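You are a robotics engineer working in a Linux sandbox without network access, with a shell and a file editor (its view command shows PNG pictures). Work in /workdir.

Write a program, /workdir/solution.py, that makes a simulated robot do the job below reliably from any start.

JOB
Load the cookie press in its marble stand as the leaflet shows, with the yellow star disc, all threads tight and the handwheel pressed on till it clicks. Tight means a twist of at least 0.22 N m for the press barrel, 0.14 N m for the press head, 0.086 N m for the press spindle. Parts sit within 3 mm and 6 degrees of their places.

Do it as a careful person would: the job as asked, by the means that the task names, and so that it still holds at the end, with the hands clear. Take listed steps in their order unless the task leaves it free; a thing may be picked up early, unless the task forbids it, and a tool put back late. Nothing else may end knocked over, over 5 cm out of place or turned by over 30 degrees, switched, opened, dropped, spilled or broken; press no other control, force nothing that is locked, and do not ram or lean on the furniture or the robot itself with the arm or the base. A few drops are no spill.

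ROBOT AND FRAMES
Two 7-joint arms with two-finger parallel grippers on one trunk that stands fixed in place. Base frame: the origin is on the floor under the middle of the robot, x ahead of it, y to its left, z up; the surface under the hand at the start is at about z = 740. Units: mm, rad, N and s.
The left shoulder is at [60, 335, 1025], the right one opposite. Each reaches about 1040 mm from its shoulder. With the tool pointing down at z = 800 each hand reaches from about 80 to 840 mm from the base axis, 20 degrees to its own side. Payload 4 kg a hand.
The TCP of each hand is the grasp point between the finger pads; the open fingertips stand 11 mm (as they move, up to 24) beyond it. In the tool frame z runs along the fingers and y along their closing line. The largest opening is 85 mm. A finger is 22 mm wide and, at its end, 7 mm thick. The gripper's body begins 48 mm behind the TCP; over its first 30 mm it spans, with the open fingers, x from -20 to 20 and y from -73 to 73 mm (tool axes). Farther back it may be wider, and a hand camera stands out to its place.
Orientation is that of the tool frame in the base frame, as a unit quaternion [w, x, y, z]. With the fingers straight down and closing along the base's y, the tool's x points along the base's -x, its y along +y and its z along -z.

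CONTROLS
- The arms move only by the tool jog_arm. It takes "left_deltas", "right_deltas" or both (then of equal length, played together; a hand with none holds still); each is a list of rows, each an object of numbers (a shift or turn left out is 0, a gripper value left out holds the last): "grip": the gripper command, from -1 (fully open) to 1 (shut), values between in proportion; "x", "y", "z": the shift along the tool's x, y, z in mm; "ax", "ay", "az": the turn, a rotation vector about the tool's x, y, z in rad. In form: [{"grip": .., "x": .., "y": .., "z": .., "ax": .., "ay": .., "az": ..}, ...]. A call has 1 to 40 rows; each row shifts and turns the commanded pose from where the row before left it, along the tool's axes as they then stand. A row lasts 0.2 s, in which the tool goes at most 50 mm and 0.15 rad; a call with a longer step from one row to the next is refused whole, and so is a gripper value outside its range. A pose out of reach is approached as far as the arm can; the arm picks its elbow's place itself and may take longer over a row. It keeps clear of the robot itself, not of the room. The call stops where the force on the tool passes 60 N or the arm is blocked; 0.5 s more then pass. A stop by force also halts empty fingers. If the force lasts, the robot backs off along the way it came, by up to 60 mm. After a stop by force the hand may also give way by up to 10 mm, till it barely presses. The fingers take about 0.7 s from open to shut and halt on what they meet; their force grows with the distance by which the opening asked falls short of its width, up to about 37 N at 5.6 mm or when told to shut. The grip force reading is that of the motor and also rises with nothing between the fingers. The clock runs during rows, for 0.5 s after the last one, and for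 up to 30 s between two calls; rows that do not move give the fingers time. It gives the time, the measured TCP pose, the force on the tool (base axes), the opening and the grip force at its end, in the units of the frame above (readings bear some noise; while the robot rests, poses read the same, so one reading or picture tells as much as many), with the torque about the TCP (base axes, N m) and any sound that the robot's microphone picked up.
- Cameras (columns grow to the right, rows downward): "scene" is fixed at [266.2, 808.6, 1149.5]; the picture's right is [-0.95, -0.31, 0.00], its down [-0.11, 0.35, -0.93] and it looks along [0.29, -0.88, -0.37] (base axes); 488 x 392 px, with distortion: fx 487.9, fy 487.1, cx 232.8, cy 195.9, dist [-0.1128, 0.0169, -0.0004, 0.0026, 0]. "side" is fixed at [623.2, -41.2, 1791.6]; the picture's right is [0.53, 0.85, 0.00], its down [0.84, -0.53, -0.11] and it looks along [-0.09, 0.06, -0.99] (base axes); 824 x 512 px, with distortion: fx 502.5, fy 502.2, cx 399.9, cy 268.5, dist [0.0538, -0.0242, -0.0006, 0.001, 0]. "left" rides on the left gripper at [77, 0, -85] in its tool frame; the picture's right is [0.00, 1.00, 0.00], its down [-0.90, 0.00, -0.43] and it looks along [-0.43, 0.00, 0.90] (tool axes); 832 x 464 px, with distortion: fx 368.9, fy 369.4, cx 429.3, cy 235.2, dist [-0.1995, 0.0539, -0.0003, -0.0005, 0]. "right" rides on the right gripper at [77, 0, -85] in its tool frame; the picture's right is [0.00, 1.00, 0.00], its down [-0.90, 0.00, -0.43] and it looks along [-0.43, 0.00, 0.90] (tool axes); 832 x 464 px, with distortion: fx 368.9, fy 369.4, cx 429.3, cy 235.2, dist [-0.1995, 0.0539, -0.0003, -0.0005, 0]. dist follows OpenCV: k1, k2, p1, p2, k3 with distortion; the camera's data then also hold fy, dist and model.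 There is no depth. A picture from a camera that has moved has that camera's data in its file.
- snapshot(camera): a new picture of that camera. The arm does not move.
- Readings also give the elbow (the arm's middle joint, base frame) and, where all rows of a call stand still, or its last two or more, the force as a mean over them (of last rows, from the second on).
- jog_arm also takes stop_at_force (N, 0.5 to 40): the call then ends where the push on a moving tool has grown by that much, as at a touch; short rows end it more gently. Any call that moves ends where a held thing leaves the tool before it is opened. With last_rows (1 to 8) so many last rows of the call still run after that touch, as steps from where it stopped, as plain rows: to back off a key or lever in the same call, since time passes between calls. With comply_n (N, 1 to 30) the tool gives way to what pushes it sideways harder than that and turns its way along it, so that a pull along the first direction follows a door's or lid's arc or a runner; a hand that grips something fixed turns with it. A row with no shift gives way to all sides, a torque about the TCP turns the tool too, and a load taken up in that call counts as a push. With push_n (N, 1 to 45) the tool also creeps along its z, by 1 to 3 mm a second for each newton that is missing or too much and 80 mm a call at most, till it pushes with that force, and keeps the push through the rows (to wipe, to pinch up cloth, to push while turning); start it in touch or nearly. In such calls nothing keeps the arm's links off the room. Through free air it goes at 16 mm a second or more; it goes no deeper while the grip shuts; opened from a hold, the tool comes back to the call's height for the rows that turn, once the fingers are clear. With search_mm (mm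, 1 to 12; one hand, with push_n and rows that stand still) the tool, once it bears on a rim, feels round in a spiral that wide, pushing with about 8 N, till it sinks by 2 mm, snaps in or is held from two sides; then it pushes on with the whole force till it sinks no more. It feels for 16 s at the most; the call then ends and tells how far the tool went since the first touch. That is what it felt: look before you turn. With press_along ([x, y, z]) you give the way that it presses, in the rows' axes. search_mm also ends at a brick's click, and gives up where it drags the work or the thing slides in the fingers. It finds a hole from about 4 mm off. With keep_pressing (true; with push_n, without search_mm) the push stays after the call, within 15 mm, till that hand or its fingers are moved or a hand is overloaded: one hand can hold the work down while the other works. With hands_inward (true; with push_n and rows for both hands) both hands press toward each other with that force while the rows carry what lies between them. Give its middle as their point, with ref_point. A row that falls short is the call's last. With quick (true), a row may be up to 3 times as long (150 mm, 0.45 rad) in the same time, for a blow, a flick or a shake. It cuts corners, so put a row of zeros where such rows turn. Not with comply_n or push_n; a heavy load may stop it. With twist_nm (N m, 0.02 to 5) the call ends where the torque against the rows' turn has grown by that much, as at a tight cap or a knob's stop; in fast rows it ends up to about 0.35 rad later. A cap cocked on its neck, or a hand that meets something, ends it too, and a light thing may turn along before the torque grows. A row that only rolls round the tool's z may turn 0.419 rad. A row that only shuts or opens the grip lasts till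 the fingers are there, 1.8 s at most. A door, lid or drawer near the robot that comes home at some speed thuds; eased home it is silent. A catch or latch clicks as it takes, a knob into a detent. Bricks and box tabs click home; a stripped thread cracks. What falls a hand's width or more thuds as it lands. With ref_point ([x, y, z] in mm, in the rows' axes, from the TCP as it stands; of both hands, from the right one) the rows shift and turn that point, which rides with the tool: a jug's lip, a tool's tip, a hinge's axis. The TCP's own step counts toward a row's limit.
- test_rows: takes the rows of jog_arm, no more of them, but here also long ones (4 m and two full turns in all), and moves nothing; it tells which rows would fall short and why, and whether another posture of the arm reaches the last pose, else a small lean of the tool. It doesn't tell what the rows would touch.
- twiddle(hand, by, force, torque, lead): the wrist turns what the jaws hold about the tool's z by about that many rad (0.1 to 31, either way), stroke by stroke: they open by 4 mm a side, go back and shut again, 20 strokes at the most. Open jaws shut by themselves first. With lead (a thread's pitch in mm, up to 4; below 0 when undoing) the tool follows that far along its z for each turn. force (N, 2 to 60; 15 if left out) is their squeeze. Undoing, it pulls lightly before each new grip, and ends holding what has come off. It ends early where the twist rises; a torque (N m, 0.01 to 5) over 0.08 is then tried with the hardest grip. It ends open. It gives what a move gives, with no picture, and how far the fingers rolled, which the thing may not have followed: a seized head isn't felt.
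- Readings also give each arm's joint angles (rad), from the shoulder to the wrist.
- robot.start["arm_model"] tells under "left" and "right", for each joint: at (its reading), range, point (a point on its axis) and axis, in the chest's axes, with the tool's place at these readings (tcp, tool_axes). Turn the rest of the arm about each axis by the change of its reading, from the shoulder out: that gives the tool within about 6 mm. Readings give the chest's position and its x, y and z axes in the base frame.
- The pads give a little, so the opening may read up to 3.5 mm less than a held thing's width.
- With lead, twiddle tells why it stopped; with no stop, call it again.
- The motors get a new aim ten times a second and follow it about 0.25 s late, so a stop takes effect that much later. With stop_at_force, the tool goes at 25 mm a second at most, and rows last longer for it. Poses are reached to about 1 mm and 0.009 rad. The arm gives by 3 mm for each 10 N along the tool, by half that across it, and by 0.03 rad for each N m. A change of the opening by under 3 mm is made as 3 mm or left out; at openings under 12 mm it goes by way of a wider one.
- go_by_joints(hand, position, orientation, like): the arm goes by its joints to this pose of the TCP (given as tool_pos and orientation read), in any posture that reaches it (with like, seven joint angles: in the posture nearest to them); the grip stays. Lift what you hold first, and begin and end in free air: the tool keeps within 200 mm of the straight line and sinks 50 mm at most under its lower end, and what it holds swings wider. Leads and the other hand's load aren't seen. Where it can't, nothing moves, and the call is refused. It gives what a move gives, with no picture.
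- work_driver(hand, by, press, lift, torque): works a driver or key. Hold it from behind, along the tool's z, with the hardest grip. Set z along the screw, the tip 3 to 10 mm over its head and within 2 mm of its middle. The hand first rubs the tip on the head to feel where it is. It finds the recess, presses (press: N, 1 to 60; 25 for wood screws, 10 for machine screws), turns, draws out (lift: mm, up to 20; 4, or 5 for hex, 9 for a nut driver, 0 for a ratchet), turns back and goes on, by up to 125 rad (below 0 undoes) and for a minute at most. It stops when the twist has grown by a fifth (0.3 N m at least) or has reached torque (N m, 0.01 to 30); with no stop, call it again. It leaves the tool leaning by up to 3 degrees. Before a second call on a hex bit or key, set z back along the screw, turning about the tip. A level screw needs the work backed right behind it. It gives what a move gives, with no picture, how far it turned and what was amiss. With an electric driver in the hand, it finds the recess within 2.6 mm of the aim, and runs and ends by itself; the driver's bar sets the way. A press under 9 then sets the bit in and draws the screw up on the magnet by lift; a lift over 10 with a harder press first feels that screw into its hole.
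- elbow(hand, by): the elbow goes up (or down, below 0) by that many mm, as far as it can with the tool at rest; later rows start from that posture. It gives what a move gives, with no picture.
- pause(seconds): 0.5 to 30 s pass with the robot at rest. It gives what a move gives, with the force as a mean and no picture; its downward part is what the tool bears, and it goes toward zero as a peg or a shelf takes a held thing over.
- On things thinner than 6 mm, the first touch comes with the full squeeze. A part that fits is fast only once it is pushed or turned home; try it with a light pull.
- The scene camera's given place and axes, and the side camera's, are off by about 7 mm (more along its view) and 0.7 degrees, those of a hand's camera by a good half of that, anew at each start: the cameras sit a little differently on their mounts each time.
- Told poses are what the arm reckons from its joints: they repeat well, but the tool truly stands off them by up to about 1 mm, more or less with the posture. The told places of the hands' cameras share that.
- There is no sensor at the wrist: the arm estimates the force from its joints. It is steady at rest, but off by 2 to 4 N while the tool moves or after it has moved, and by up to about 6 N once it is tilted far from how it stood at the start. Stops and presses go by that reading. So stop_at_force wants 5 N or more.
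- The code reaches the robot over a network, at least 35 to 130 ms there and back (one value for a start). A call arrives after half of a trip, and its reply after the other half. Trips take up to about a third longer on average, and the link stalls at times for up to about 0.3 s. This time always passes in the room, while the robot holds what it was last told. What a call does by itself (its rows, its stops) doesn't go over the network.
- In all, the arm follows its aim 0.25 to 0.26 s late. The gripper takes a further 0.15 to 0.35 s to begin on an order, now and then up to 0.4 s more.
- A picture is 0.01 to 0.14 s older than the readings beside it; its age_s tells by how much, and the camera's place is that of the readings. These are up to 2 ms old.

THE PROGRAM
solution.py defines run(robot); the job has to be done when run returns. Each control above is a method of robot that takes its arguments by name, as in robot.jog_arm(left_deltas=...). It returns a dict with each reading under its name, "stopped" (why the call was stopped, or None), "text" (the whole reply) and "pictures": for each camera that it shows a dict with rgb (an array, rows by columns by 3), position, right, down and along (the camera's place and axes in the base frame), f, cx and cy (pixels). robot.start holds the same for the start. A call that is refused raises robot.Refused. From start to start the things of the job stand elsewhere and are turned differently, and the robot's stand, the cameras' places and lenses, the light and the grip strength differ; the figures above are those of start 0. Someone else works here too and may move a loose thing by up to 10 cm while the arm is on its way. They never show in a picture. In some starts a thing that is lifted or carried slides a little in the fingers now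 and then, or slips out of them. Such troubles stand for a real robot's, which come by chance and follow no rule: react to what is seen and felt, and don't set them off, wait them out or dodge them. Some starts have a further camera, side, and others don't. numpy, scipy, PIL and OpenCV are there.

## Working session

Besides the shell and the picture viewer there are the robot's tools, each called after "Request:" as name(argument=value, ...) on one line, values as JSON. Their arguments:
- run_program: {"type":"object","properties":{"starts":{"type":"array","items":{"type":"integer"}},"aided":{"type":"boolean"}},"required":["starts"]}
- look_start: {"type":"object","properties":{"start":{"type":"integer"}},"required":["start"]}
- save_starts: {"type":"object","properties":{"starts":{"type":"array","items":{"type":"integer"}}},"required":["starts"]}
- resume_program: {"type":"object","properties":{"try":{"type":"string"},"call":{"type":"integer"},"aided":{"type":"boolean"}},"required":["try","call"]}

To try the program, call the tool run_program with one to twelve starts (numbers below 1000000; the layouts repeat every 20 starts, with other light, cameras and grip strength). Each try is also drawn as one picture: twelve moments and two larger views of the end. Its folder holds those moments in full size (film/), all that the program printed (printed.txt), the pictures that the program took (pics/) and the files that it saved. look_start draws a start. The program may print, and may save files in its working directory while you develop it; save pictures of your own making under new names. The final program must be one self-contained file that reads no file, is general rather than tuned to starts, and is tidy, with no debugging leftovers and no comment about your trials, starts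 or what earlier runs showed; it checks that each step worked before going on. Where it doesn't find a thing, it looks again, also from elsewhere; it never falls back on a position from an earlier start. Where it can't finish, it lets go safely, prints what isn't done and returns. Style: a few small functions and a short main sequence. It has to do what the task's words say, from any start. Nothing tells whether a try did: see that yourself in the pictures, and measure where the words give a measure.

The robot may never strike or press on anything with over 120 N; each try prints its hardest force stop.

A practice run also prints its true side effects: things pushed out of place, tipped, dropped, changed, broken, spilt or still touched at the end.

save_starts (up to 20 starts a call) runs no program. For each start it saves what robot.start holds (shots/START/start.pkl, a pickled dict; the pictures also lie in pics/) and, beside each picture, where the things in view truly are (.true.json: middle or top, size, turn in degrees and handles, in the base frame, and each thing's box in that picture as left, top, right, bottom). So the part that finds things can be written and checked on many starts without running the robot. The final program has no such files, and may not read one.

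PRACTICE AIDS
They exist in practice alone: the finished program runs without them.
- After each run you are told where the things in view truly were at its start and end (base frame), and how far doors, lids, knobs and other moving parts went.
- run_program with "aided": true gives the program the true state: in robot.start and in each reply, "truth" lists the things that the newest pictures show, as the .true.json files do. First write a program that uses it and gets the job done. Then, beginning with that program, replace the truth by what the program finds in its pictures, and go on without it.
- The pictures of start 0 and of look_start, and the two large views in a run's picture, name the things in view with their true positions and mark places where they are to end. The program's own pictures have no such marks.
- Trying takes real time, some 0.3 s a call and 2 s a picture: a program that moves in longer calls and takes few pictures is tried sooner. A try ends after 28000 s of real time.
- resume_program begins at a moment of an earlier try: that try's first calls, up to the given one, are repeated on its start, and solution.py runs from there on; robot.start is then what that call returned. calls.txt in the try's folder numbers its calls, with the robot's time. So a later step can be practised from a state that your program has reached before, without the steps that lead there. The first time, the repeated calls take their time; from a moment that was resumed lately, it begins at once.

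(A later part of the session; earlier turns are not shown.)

```bash
cd /workdir; grep -v "turned\|as much as was asked" runs/016_start7/notes.txt | cut -c1-170
```

```text
   3.5 [4] calibrate right [-3.84 -1.48 1.47 | -0.52 0.39 -0.15] 0.92
   7.0 [8] calibrate left [-4.49 1.98 5.39 | -0.06 -0.77 0.04] 0.87
  10.1 [11] find stand (743.5 -2.9 759.9 yaw -16.8) 0.78
  15.9 [15] scan nose ring 0 (584.6 212.3 742.3 yaw -6.4) 0.81
  23.8 [20] hover nose ring [-0.59 -0.20 -0.00 | 0.00 0.00 -0.02] free z -0.43 True 0.73
  27.9 [24] around nose ring [0.20 0.17 -0.00 | 0.00 0.00 -0.05] free z -0.00 True 0.75
  30.0 [25] gripped nose ring 52.60 58.10 [0.91 0.55 0.01 | 0.10 0.37 0.02]
  37.0 [31] held nose ring [0.20 -0.03 -0.15 | -0.04 0.04 0.06] 0.76
         TRUE [742.0, -2.0] [803.0, 827.0] yaw -107.0 tilt 0 stand ([742.0, -2.0], -167.0) est [742.9  -2.1 802.7]
  37.0 [31] measure press marble stand [-0.83 -0.19 -0.38 | 0.01 -0.04 -0.05] 0.75
  39.7 [34] held nose ring [-0.20 0.01 0.10 | -0.01 0.22 0.15] 0.76
         TRUE [742.0, -2.0] [776.0, 801.0] yaw -107.0 tilt 0 stand ([742.0, -2.0], -167.0) est [742.   -2.3 776.2]
  39.7 [34] landing [-0.63 0.24 -0.87 | -0.25 0.22 0.14]
  39.7 [34] measure press marble stand [-0.19 0.09 -0.38 | 0.03 -0.07 -0.12] 0.84
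  44.2 [36] set on nose ring [-0.78 -0.01 0.04 | -0.05 0.34 -0.28] [-1.0, -1.6, 1.9] True
  48.6 [41] inspect nose ring [-0.66 0.30 -0.22 | 0.07 0.10 -0.43] 0.74
         TRUE [742.0, -2.0] [762.0, 786.0] yaw -107.0 tilt 0 stand ([742.0, -2.0], -167.0) est [742.1  -2.3 761.8]
  55.7 [45] scan star disc 0 (570.0 -290.4 754.9 yaw 0.0) 0.94
  64.5 [50] hover star disc [-0.28 0.13 0.00 | -0.00 0.00 -0.00] free z 0.27 True 0.91
  68.0 [54] around star disc [-0.33 -0.12 -0.00 | -0.00 0.00 0.00] free z 0.00 True 0.89
  70.5 [56] gripped star disc 42.90 16.20 [-0.78 -0.35 0.12 | 0.09 0.15 0.12]
  79.2 [62] held star disc [-0.00 -0.05 -0.14 | -0.07 0.26 0.00] 0.76
         TRUE [743.0, -4.0] [818.0, 822.0] yaw -65.0 tilt 0 stand ([742.0, -2.0], -167.0) est [743.5  -4.1 818.3]
  79.2 [62] measure press nose ring [-0.46 0.10 -0.13 | -0.01 0.03 -0.30] 0.59
  82.0 [65] held star disc [-0.00 0.00 0.03 | -0.03 -0.21 -0.00] 0.80
         TRUE [743.0, -3.0] [791.0, 795.0] yaw -65.0 tilt 0 stand ([742.0, -2.0], -167.0) est [743.   -3.3 791.2]
  82.0 [65] landing [0.47 -0.93 0.17 | 0.05 0.07 -0.08]
  82.0 [65] measure press nose ring [-0.06 0.01 0.10 | 0.01 0.04 -0.05] 0.65
  84.2 [67] set on star disc [-0.48 0.23 -0.20 | 0.02 -0.14 -0.08] [-1.1, 0.4, -0.3] False
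  88.0 [72] inspect star disc [-0.30 0.01 -0.66 | -0.33 0.01 0.00] 0.58
         TRUE [741.0, -3.0] [770.0, 774.0] yaw -62.0 tilt 0 stand ([742.0, -2.0], -167.0) est [742.   -2.5 769.3]
  94.5 [76] scan barrel 0 (597.4 275.0 743.9 yaw -0.0) 0.51
 100.0 [81] hover barrel [16.91 -1.88 0.00 | -0.00 0.00 -0.00] free z 6.58 False 0.14
 102.7 [84] scan barrel 1 (733.6 196.1 743.4 yaw 0.0) 0.71
 107.2 [89] hover barrel [0.08 -0.27 -0.00 | 0.00 -0.00 0.00] free z -0.49 True 0.69
 111.8 [93] around barrel [0.12 -0.04 0.00 | 0.00 -0.00 0.00] free z -0.00 True 0.69
 113.9 [94] gripped barrel 44.10 57.60 [-0.13 0.09 -0.70 | 0.13 -0.09 -0.27]
 120.5 [100] held barrel [0.02 -0.02 -0.06 | -0.01 0.28 0.00] 0.77
         TRUE [743.0, -2.0] [819.0, 934.0] yaw -88.0 tilt 0 stand ([742.0, -2.0], -167.0) est [743.8  -1.8 819.2]
 120.5 [100] measure press nose ring [-0.13 0.20 0.13 | 0.02 0.01 -0.12] 0.75
 123.2 [103] held barrel [0.02 -0.03 0.04 | -0.02 -0.03 0.00] 0.79
         TRUE [743.0, -2.0] [792.0, 907.0] yaw -88.0 tilt 0 stand ([742.0, -2.0], -167.0) est [743.5  -2.1 792.2]
 123.2 [103] landing [1.01 -0.09 1.15 | -0.21 0.21 0.13]
 123.2 [103] measure press nose ring [-0.32 -0.01 0.27 | 0.03 -0.01 0.01] 0.80
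 127.4 [105] set on barrel [0.40 -0.17 0.11 | -0.13 0.06 0.15] [-0.3, -1.1, 2.3] True
 129.9 [107] stroke 55.00 -0.89
      [176] jog_arm: stopped in row 3 (left hand): the torque grew by the amount asked; the commanded pose is now the measured one
 242.0 [176] proof barrel True -0.61 -0.04 -0.06 57.80 [-0.8, -1.7, 0.6]
 247.0 [181] inspect barrel [0.88 0.03 -0.83 | 0.14 -0.16 0.00] 0.74
         TRUE [742.0, -2.0] [774.0, 889.0] yaw -97.0 tilt 0 stand ([742.0, -2.0], -167.0) est [743.   -2.6 773.2]
 253.2 [185] scan cocoa dough 0 (694.4 -282.1 743.6 yaw 0.0) 0.83
 260.5 [190] hover cocoa dough [0.04 0.01 -0.00 | 0.00 -0.00 0.00] free z -0.27 True 0.78
 264.4 [194] around cocoa dough [0.04 0.02 -0.00 | 0.00 0.00 0.00] free z -0.00 True 0.76
 267.3 [196] pinch 32.20 32.40 1.40
 267.3 [196] gripped cocoa dough 32.40 1.40 [0.34 0.40 0.08 | -0.17 0.16 -0.29]
 274.6 [202] held cocoa dough [-0.25 0.00 0.01 | 0.01 0.75 0.00] 0.41
         TRUE [740.0, -3.0] [921.0, 947.0] yaw -64.0 tilt 0 stand ([742.0, -2.0], -167.0) est [740.5  -2.5 921.1]
 274.6 [202] measure press barrel [0.32 0.51 -0.50 | 0.04 0.03 0.00] 0.75
 277.3 [205] held cocoa dough [0.01 -0.00 -0.01 | -0.01 -0.03 -0.00] 0.40
         TRUE [741.0, -2.0] [894.0, 920.0] yaw -64.0 tilt 1 stand ([742.0, -2.0], -167.0) est [741.8  -1.7 894. ]
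 277.3 [205] landing [-0.85 0.38 -0.03 | 0.05 0.16 0.08]
 277.3 [205] measure press barrel [0.05 -0.22 -0.27 | 0.05 -0.02 0.00] 0.75
 280.9 [207] set on cocoa dough [-0.35 -0.15 -0.63 | 0.04 0.13 0.08] [0.1, 0.5, -0.9] False
      [208] jog_arm: heard: thud
 285.0 [212] inspect cocoa dough True 0.00
         TRUE [742.0, -2.0] [774.0, 800.0] yaw -64.0 tilt 0 stand ([742.0, -2.0], -167.0) est None
 290.0 [216] scan vanilla dough 0 (540.2 -388.8 745.2 yaw -0.0) 0.40
 297.9 [221] hover vanilla dough [-8.53 -8.95 -4.00 | 0.00 -0.00 -0.00] free z -3.40 True 0.25
 302.3 [225] scan vanilla dough 1 (699.6 -362.3 742.6 yaw 0.0) 0.76
 309.7 [230] hover vanilla dough [-0.03 0.49 -0.00 | 0.00 0.00 -0.00] free z -0.03 True 0.82
 313.6 [234] around vanilla dough [-0.07 -0.27 -0.00 | 0.00 0.00 -0.00] free z -0.00 True 0.76
 316.5 [236] pinch 32.20 32.80 2.00
 316.5 [236] gripped vanilla dough 32.80 2.00 [-0.72 0.29 -0.05 | -0.15 0.30 -0.18]
 324.1 [242] held vanilla dough [1.00 -0.02 6.00 | -0.05 -2.87 0.00] 0.08
         TRUE [701.0, -359.0] [744.0, 770.0] yaw -99.0 tilt 0 stand ([742.0, -2.0], -167.0) est [742.6  -2.2 927. ]
!!!  324.1 [242] vanilla dough: it is not in the fingers
 329.9 [247] scan vanilla dough 0 (701.6 -360.3 742.1 yaw 0.0) 0.67
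 337.6 [252] hover vanilla dough [-0.31 0.76 0.00 | 0.00 -0.00 -0.00] free z 0.07 True 0.82
 341.5 [256] around vanilla dough [-0.20 -0.03 -0.00 | 0.00 0.00 0.00] free z -0.00 True 0.75
 344.8 [258] pinch 32.20 32.80 1.50
 344.8 [258] gripped vanilla dough 32.80 1.50 [-0.21 -0.04 -0.91 | -0.13 0.30 -0.23]
 352.4 [264] held vanilla dough [-0.25 -0.00 -0.06 | -0.01 0.69 0.00] 0.40
         TRUE [741.0, -3.0] [922.0, 948.0] yaw -71.0 tilt 0 stand ([742.0, -2.0], -167.0) est [740.7  -2.3 922. ]
 352.4 [264] measure press barrel [-0.02 -0.14 -0.66 | 0.01 0.02 0.00] 0.79
 355.1 [267] held vanilla dough [0.01 -0.00 -0.01 | -0.01 -0.03 0.00] 0.47
         TRUE [741.0, -2.0] [895.0, 921.0] yaw -71.0 tilt 1 stand ([742.0, -2.0], -167.0) est [741.1  -2.2 894.7]
 355.1 [267] landing [-1.47 0.11 0.73 | 0.16 -0.16 0.16]
 355.1 [267] measure press barrel [0.09 -0.28 -0.34 | 0.03 -0.06 0.00] 0.79
 358.8 [269] set on vanilla dough [-0.61 -0.21 1.11 | 0.15 -0.20 0.16] [-1.2, 0.5, -1.8] False
 363.0 [274] inspect vanilla dough False 0.00
         TRUE [742.0, -4.0] [800.0, 826.0] yaw -64.0 tilt 0 stand ([742.0, -2.0], -167.0) est None
 367.9 [278] scan cherry dough 0 (688.2 -202.8 745.4 yaw -0.0) 0.76
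 377.1 [283] hover cherry dough [0.80 0.69 -0.00 | 0.00 0.00 0.00] free z -0.02 True 0.80
 381.7 [287] around cherry dough [0.18 0.05 0.00 | 0.00 0.00 -0.00] free z 0.00 False 0.76
!!!  381.7 [287] cherry dough: it is no longer between the fingers
 387.7 [293] scan cherry dough 0 (688.3 -202.7 745.6 yaw -0.0) 0.79
 394.9 [298] hover cherry dough [0.55 0.44 -0.00 | 0.00 0.00 0.00] free z -0.01 True 0.80
 399.0 [302] around cherry dough [0.27 0.10 -0.00 | -0.00 0.00 0.00] free z -0.00 False 0.77
!!!  399.0 [302] cherry dough: it is no longer between the fingers
 405.7 [308] scan cherry dough 0 (688.5 -202.7 745.1 yaw -0.0) 0.76
 413.9 [313] hover cherry dough [0.59 0.41 0.00 | 0.00 0.00 -0.00] free z 0.32 True 0.81
 417.7 [317] around cherry dough [-0.05 -0.05 -0.00 | -0.00 0.00 0.00] free z -0.00 False 0.76
!!!  417.7 [317] cherry dough: it is no longer between the fingers
 423.8 [323] scan cherry dough 0 (688.5 -202.8 745.3 yaw -0.0) 0.76
 431.1 [328] hover cherry dough [0.11 0.55 0.00 | -0.00 0.00 -0.00] free z 0.22 True 0.75
 435.0 [332] around cherry dough [0.60 0.12 0.00 | -0.00 0.00 -0.00] free z 0.00 True 0.68
 438.1 [334] pinch 32.20 33.10 1.80
 438.1 [334] gripped cherry dough 33.10 1.80 [0.38 -0.37 -0.66 | -0.13 0.11 -0.31]
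 445.2 [340] held cherry dough [-0.26 -0.00 -0.01 | -0.01 0.75 0.00] 0.45
         TRUE [740.0, -3.0] [921.0, 947.0] yaw -27.0 tilt 0 stand ([742.0, -2.0], -167.0) est [741.   -2.4 920.9]
 445.2 [340] measure press barrel [0.26 -0.17 -0.44 | 0.00 -0.01 0.00] 0.78
 447.9 [343] held cherry dough [0.05 0.01 -0.02 | 0.02 -0.13 0.00] 0.49
         TRUE [741.0, -3.0] [894.0, 921.0] yaw -27.0 tilt 1 stand ([742.0, -2.0], -167.0) est [741.9  -2.5 894. ]
 447.9 [343] landing [-1.03 -0.08 0.05 | 0.19 0.20 0.11]
 447.9 [343] measure press barrel [-0.20 0.04 -0.23 | 0.03 -0.03 0.00] 0.73
 451.6 [345] set on cherry dough [-0.55 0.02 -0.22 | 0.22 0.07 0.11] [1.7, -0.6, -1.8] False
 455.8 [350] inspect cherry dough False 0.00
         TRUE [742.0, -4.0] [826.0, 852.0] yaw -23.0 tilt 0 stand ([742.0, -2.0], -167.0) est None
 462.1 [354] scan piston 0 (659.6 204.0 742.7 yaw 0.0) 0.77
 470.3 [359] hover piston [-0.48 0.17 -0.00 | 0.00 -0.00 -0.00] free z -0.24 True 0.77
 474.2 [363] around piston [0.23 -0.05 0.00 | 0.00 -0.00 -0.00] free z -0.00 False 0.68
!!!  474.2 [363] piston: it is no longer between the fingers
 480.0 [369] scan piston 0 (660.0 203.9 742.1 yaw 0.0) 0.77
 487.7 [374] hover piston [-0.75 0.06 -0.00 | 0.00 -0.00 -0.00] free z -0.10 True 0.80
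 491.6 [378] around piston [0.14 -0.05 0.00 | 0.00 -0.00 -0.00] free z 0.00 False 0.64
!!!  491.6 [378] piston: it is no longer between the fingers
 497.4 [384] scan piston 0 (659.8 204.0 742.4 yaw 0.0) 0.77
 505.0 [389] hover piston [-0.43 0.21 -0.00 | 0.00 -0.00 -0.00] free z -0.17 True 0.80
 508.9 [393] around piston [-0.13 -0.23 0.00 | 0.00 -0.00 -0.00] free z -0.00 False 0.62
!!!  508.9 [393] piston: it is no longer between the fingers
 514.6 [399] scan piston 0 (659.7 204.2 742.4 yaw 0.0) 0.77
 522.5 [404] hover piston [-0.29 0.82 -0.00 | 0.00 -0.00 -0.00] free z -0.16 True 0.74
 526.4 [408] around piston [0.14 0.03 0.00 | 0.00 -0.00 -0.00] free z 0.00 False 0.55
!!!  526.4 [408] piston: it is no longer between the fingers
 532.5 [414] scan piston 0 (659.5 204.2 742.7 yaw 0.0) 0.76
 541.5 [419] hover piston [-0.38 -0.08 -0.00 | 0.00 -0.00 -0.00] free z -0.24 True 0.80
 545.4 [423] around piston [0.12 0.10 0.00 | 0.00 -0.00 -0.00] free z -0.00 False 0.63
!!!  545.4 [423] piston: it is no longer between the fingers
 551.2 [429] scan piston 0 (659.4 204.0 742.6 yaw 0.0) 0.77
 559.9 [434] hover piston [1.04 0.80 -0.00 | -0.00 -0.00 0.00] free z -0.62 True 0.75
 563.7 [438] around piston [0.26 0.14 0.00 | -0.00 -0.00 -0.00] free z -0.00 True 0.73
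 565.3 [439] gripped piston 16.00 58.80 [-0.62 -0.40 0.47 | -0.20 -0.30 -0.38]
 573.3 [445] held piston [1.65 0.37 -0.76 | 0.11 -1.16 0.00] 0.63
         TRUE [743.0, -1.0] [919.0, 956.0] yaw 160.0 tilt 0 stand ([742.0, -2.0], -167.0) est [746.1  -1.3 918.5]
 573.3 [445] measure press barrel [0.08 -0.41 -0.50 | 0.09 0.03 0.00] 0.76
 575.9 [448] held piston [-0.50 -0.10 -0.93 | -0.01 5.09 0.00] 0.63
         TRUE [741.0, -2.0] [893.0, 931.0] yaw 160.0 tilt 2 stand ([742.0, -2.0], -167.0) est [743.  -2. 892.]
 575.9 [448] landing [0.67 0.83 -1.01 | 0.01 0.34 0.43]
 575.9 [448] measure press barrel [0.10 0.10 -0.23 | 0.06 -0.02 0.00] 0.77
 581.2 [450] set on piston [0.01 0.48 0.06 | 0.23 0.08 0.48] [-0.8, -1.3, 2.2] False
 585.3 [455] inspect piston [-1.77 0.15 1.59 | 0.04 0.41 0.00] 0.74
         TRUE [742.0, -2.0] [852.0, 888.0] yaw 155.0 tilt 0 stand ([742.0, -2.0], -167.0) est [741.1  -2.1 853.6]
 590.5 [459] scan head 0 (647.4 281.1 744.2 yaw -0.0) 0.71
 598.3 [464] hover head [0.12 -0.18 -0.00 | 0.00 0.00 0.00] free z -0.17 True 0.76
 602.8 [468] around head [-0.07 -0.08 -0.00 | 0.00 0.00 0.00] free z -0.00 True 0.76
 604.8 [469] gripped head 52.60 57.80 [-0.14 0.72 -0.20 | -0.30 -0.03 -0.20]
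 612.0 [475] held head [-0.51 0.16 -0.80 | 0.09 3.00 -0.00] 0.72
         TRUE [744.0, -2.0] [917.0, 946.0] yaw -93.0 tilt 3 stand ([742.0, -2.0], -167.0) est [743.5  -2.2 918.7]
 612.0 [475] measure press barrel [-0.06 0.40 -0.49 | 0.06 0.04 0.00] 0.78
 614.9 [478] held head [0.02 0.01 -0.01 | 0.07 0.02 -0.00] 0.74
         TRUE [744.0, -2.0] [893.0, 919.0] yaw -93.0 tilt 0 stand ([742.0, -2.0], -167.0) est [744.2  -1.7 892.6]
 614.9 [478] landing [1.40 0.38 -1.41 | 0.07 -0.00 0.31]
 614.9 [478] measure press barrel [0.06 0.19 -0.01 | 0.11 0.07 0.00] 0.69
 618.2 [480] set on head [-0.09 -0.09 -0.12 | 0.03 0.02 0.28] [-1.0, -0.5, 5.8] False
 621.2 [482] stroke 55.00 -0.89
      [551] jog_arm: stopped in row 4 (left hand): the torque grew by the amount asked; the commanded pose is now the measured one
 731.1 [551] proof head True -2.20 -0.01 -0.04 57.70 [-0.7, -0.5, 1.5]
 736.0 [556] inspect head [-0.03 -0.12 -0.50 | 0.13 0.09 -0.00] 0.75
         TRUE [742.0, -2.0] [879.0, 905.0] yaw -97.0 tilt 0 stand ([742.0, -2.0], -167.0) est [742.7  -2.4 878.5]
 740.3 [560] scan spindle 0 (748.8 330.2 743.3 yaw 0.0) 0.49
 746.8 [565] hover spindle [-0.38 -0.04 -0.00 | 0.00 -0.00 0.00] free z -0.25 True 0.64
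 751.3 [569] around spindle [0.38 0.19 0.00 | 0.00 0.00 0.00] free z 0.00 True 0.62
 752.9 [570] gripped spindle 23.00 58.70 [-0.04 0.73 -0.04 | 0.08 0.16 0.13]
 761.1 [576] held spindle [0.36 -0.06 -2.62 | -0.04 0.25 0.00] 0.60
         TRUE [743.0, -1.0] [935.0, 1029.0] yaw -95.0 tilt 0 stand ([742.0, -2.0], -167.0) est [744.2  -0.6 934.5]
 761.1 [576] measure press head [0.00 0.39 -0.16 | -0.01 0.04 0.00] 0.77
 763.9 [579] held spindle [-0.29 -0.07 0.01 | -0.05 0.19 0.00] 0.59
         TRUE [743.0, -1.0] [910.0, 1004.0] yaw -95.0 tilt 0 stand ([742.0, -2.0], -167.0) est [743.9  -1.2 910. ]
 763.9 [579] landing [1.33 0.39 0.03 | -0.07 0.03 -0.09]
 763.9 [579] measure press head [0.04 -0.10 -0.22 | -0.01 0.06 0.00] 0.74
 767.2 [581] set on spindle [-0.62 0.33 -0.04 | -0.16 0.11 0.02] [0.0, -0.7, 6.4] False
 770.2 [583] stroke 45.00 -0.89
      [692] jog_arm: stopped in row 4 (left hand): the held thing left the tool; the commanded pose is now the measured one
      [696] jog_arm: stopped in row 3 (left hand): the torque grew by the amount asked; the commanded pose is now the measured one
 947.4 [696] proof spindle True -0.83 -0.14 0.09 58.70 [-1.5, -1.2, -0.2]
 952.6 [701] inspect spindle [0.33 -0.33 -0.52 | 0.14 0.13 -0.00] 0.61
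         TRUE [742.0, -2.0] [888.0, 982.0] yaw -147.0 tilt 0 stand ([742.0, -2.0], -167.0) est [743.1  -2.4 887.5]
 957.6 [705] scan handwheel 0 (594.9 356.7 745.3 yaw -0.0) 0.87
 966.0 [710] hover handwheel [-0.48 0.32 -0.00 | 0.00 0.00 0.00] free z -0.07 True 0.90
 970.1 [714] around handwheel [-0.39 -0.36 -0.00 | -0.00 0.00 0.00] free z -0.00 True 0.73
 972.3 [715] gripped handwheel 45.20 58.70 [-0.42 0.23 -0.32 | -0.00 -0.13 0.07]
 980.9 [721] held handwheel [0.72 0.06 -0.50 | 0.07 0.14 -0.00] 0.57
         TRUE [744.0, -2.0] [1014.0, 1043.0] yaw -124.0 tilt 0 stand ([742.0, -2.0], -167.0) est [ 744.3   -1.9 1013.2]
 980.9 [721] measure press spindle [-0.09 -0.42 -0.19 | 0.09 0.01 0.00] 0.60
 983.5 [724] held handwheel [-0.06 0.04 -0.03 | 0.10 0.09 -0.00] 0.56
         TRUE [743.0, -2.0] [988.0, 1017.0] yaw -124.0 tilt 0 stand ([742.0, -2.0], -167.0) est [743.1  -2.4 987.1]
 983.5 [724] landing [0.38 -0.04 0.09 | -0.15 0.23 0.30]
 983.5 [724] measure press spindle [0.01 -0.32 -0.13 | 0.09 0.02 0.00] 0.62
 987.7 [726] set on handwheel [-0.46 -0.02 -0.61 | -0.02 0.08 0.30] [-0.5, -0.6, 6.0] False
 988.6 [727] press [ 734.3   -0.3 1003. ] [-0.3, -0.2, 7.1] []
 989.6 [728] press [ 734.8   -0.3 1003.1] [-1.5, -0.2, 8.7] []
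 990.6 [729] press [ 735.1   -0.4 1003.1] [-2.2, -0.7, 9.6] []
 991.6 [730] press [ 735.5   -0.7 1003.2] [-2.5, -0.2, 12.6] []
 992.6 [731] press [ 736.5   -0.5 1003. ] [-3.0, -0.5, 14.9] []
 993.5 [732] press [ 736.6   -0.7 1003. ] [-3.1, -0.3, 16.3] []
 994.5 [733] press [ 737.1   -0.9 1003. ] [-3.4, 0.1, 17.9] []
 995.7 [734] press [ 737.8   -1.3 1003.2] [-3.4, 0.5, 19.6] []
 996.7 [735] press [ 738.3   -1.3 1003.2] [-5.0, 0.3, 21.3] []
 997.7 [736] press [ 738.7   -1.3 1002.8] [-5.2, -0.2, 23.0] []
 998.6 [737] press [ 739.5   -1.3 1002.9] [-5.7, 0.2, 24.5] []
 999.8 [738] press [ 739.5   -1.2 1002.9] [-5.3, 0.2, 26.3] []
1000.8 [739] press [ 740.4   -1.7 1002.7] [-4.9, 0.2, 28.5] []
1001.8 [740] press [ 741.5   -2.1 1002.9] [-5.6, 0.0, 30.4] []
1002.8 [741] press [ 741.3   -2.3 1002.8] [-6.0, -0.1, 32.1] []
1003.8 [742] press [ 742.3   -2.1 1002.7] [-5.9, 0.1, 33.7] []
      [743] jog_arm: heard: snap | stops so far: 1 | stopped in row 2 (left hand): the arm was blocked; the commanded pose is now the measured one
Traceback (most recent call last):
  File "/workdir/dev.py", line 36, in run
    try: (main or press.run)(P)
         ~~~~~~~~~~~~~~~~~~~^^^
  File "/workdir/press.py", line 756, in run
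    fit(arm, part, press, helper)
    ~~~^^^^^^^^^^^^^^^^^^^^^^^^^^
  File "/workdir/press.py", line 737, in fit
    press_home(arm, part, press)
    ~~~~~~~~~~^^^^^^^^^^^^^^^^^^
  File "/workdir/press.py", line 679, in press_home
    arm.move(frame(*2 * way / norm(way)) @ arm.aim, step=1)
    ~~~~~~~~^^^^^^^^^^^^^^^^^^^^^^^^^^^^^^^^^^^^^^^^^^^^^^^
  File "/workdir/press.py", line 385, in move
    raise Setback(self.reply['stopped'])
press.Setback: stopped in row 2 (left hand): the arm was blocked; the commanded pose is now the measured one
```

```bash
cd /workdir && grep "turned\|proof\|stroke\|pinch\|inspect\|held cherry\|heard" -A1 runs/016_start4/notes.txt | grep -v "scan\|^--" | cut -c1-150; grep turned runs/016_start7/notes.txt | sed -n '12,16p;28,32p;53,60p' | cut -c1-110; python3 lg.py 016_start7 212 274 350 438 445 448 455 475
```

```text
  46.8 [41] inspect nose ring [0.26 -0.13 -0.81 | 0.05 0.10 -0.15] 0.76
         TRUE [507.0, -9.0] [762.0, 786.0] yaw -77.0 tilt 0 stand ([507.0, -9.0], 103.0) est [507.   -8.7 761.2]
  83.6 [72] inspect star disc [0.42 -0.35 -0.49 | 0.06 0.34 0.00] 0.63
         TRUE [507.0, -9.0] [770.0, 774.0] yaw -51.0 tilt 0 stand ([507.0, -9.0], 103.0) est [507.9  -9.3 769.5]
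 118.8 [102] stroke 270.00 -1.00
 136.9 [107] turned 838.00 44.00 15.50 [-3.6, -1.6, 3.9] 0.21 2.63 None
 155.2 [111] turned 568.00 43.60 15.90 [-4.5, -0.3, 4.1] 0.07 2.61 None
 173.4 [115] turned 298.00 43.60 15.20 [-1.1, -1.1, 0.9] 0.28 2.62 None
 179.3 [119] turned 28.00 43.60 14.20 [-3.8, 0.9, 0.9] 0.16 2.61 None
      [123] jog_arm: stopped in row 4 (left hand): the torque grew by the amount asked; the commanded pose is now the measured one
 185.1 [123] proof barrel True -2.65 0.00 0.06 26.60 [-2.7, 0.6, 0.1]
 189.9 [128] inspect barrel [0.21 -0.44 -1.41 | 0.01 -0.12 0.00] 0.74
         TRUE [507.0, -9.0] [774.0, 889.0] yaw -88.0 tilt 0 stand ([507.0, -9.0], 103.0) est [507.3  -8.9 772.6]
 212.1 [143] pinch 32.20 33.20 1.80
 212.1 [143] gripped cocoa dough 33.20 1.80 [-1.08 0.88 1.07 | 0.11 -0.12 0.08]
      [155] jog_arm: heard: thud
 229.0 [159] inspect cocoa dough True 0.00
         TRUE [507.0, -8.0] [774.0, 800.0] yaw -68.0 tilt 0 stand ([507.0, -9.0], 103.0) est None
 249.5 [174] pinch 32.20 33.20 2.20
 249.5 [174] gripped vanilla dough 33.20 2.20 [-0.28 0.06 0.47 | -0.21 0.14 0.21]
      [186] jog_arm: heard: thud
 267.2 [190] inspect vanilla dough False 0.00
         TRUE [506.0, -8.0] [800.0, 826.0] yaw -46.0 tilt 0 stand ([507.0, -9.0], 103.0) est None
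 374.8 [280] pinch 32.20 33.20 0.90
 374.8 [280] gripped cherry dough 33.20 0.90 [0.03 0.04 0.17 | 0.32 0.00 0.38]
 383.0 [286] held cherry dough [1.67 0.00 4.85 | 0.02 -4.82 -0.00] 0.06
         TRUE [619.0, -209.0] [744.0, 770.0] yaw -87.0 tilt 0 stand ([507.0, -9.0], 103.0) est [510.3  -7.4 925.6]
 209.7 [156] turned 233.00 44.10 16.90 [-0.6, -4.4, 0.0] 0.04 2.54 None
 216.6 [160] turned 178.00 44.50 19.20 [-1.0, -5.5, 0.8] 0.20 2.52 None
 223.7 [164] turned 123.00 44.50 17.90 [-1.1, -6.6, 0.7] 0.28 2.54 None
 230.9 [168] turned 68.00 44.10 16.60 [-0.7, -4.1, 0.4] 0.02 2.54 None
 236.7 [172] turned 13.00 44.10 16.50 [-1.0, -3.4, 0.4] 0.12 2.55 None
 699.7 [531] turned 233.00 53.00 16.70 [0.0, -0.9, 0.6] -0.05 2.57 None
 706.5 [535] turned 178.00 52.60 16.80 [-1.3, -1.6, -0.6] 0.18 2.56 None
 712.8 [539] turned 123.00 52.30 16.10 [-0.8, -0.2, -0.2] 0.11 2.57 None
 719.7 [543] turned 68.00 52.30 15.90 [0.5, 0.2, 0.1] -0.02 2.58 None
 725.4 [547] turned 13.00 52.30 17.20 [-1.8, -0.4, 3.2] 0.23 2.58 None
 904.2 [668] turned 298.00 24.20 17.60 [0.7, -1.1, 0.9] -0.02 2.75 None
 910.3 [672] turned 253.00 23.00 17.50 [0.3, -1.7, 1.4] -0.10 2.75 None
 916.0 [676] turned 208.00 24.20 16.60 [0.4, -1.4, 0.2] 0.01 2.75 None
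 922.1 [680] turned 163.00 23.00 16.60 [0.0, -1.3, -0.1] -0.12 2.75 None
 928.5 [684] turned 118.00 22.60 15.40 [-0.2, -1.1, 0.1] 0.00 2.76 None
 935.0 [688] turned 73.00 19.10 0.50 [-0.5, -0.9, 0.0] -0.07 2.76 None
 941.4 [692] turned 28.00 19.10 0.20 [-0.9, -0.8, 1.9] -0.29 2.76 stopped in row 4 (left hand): the held thing
```

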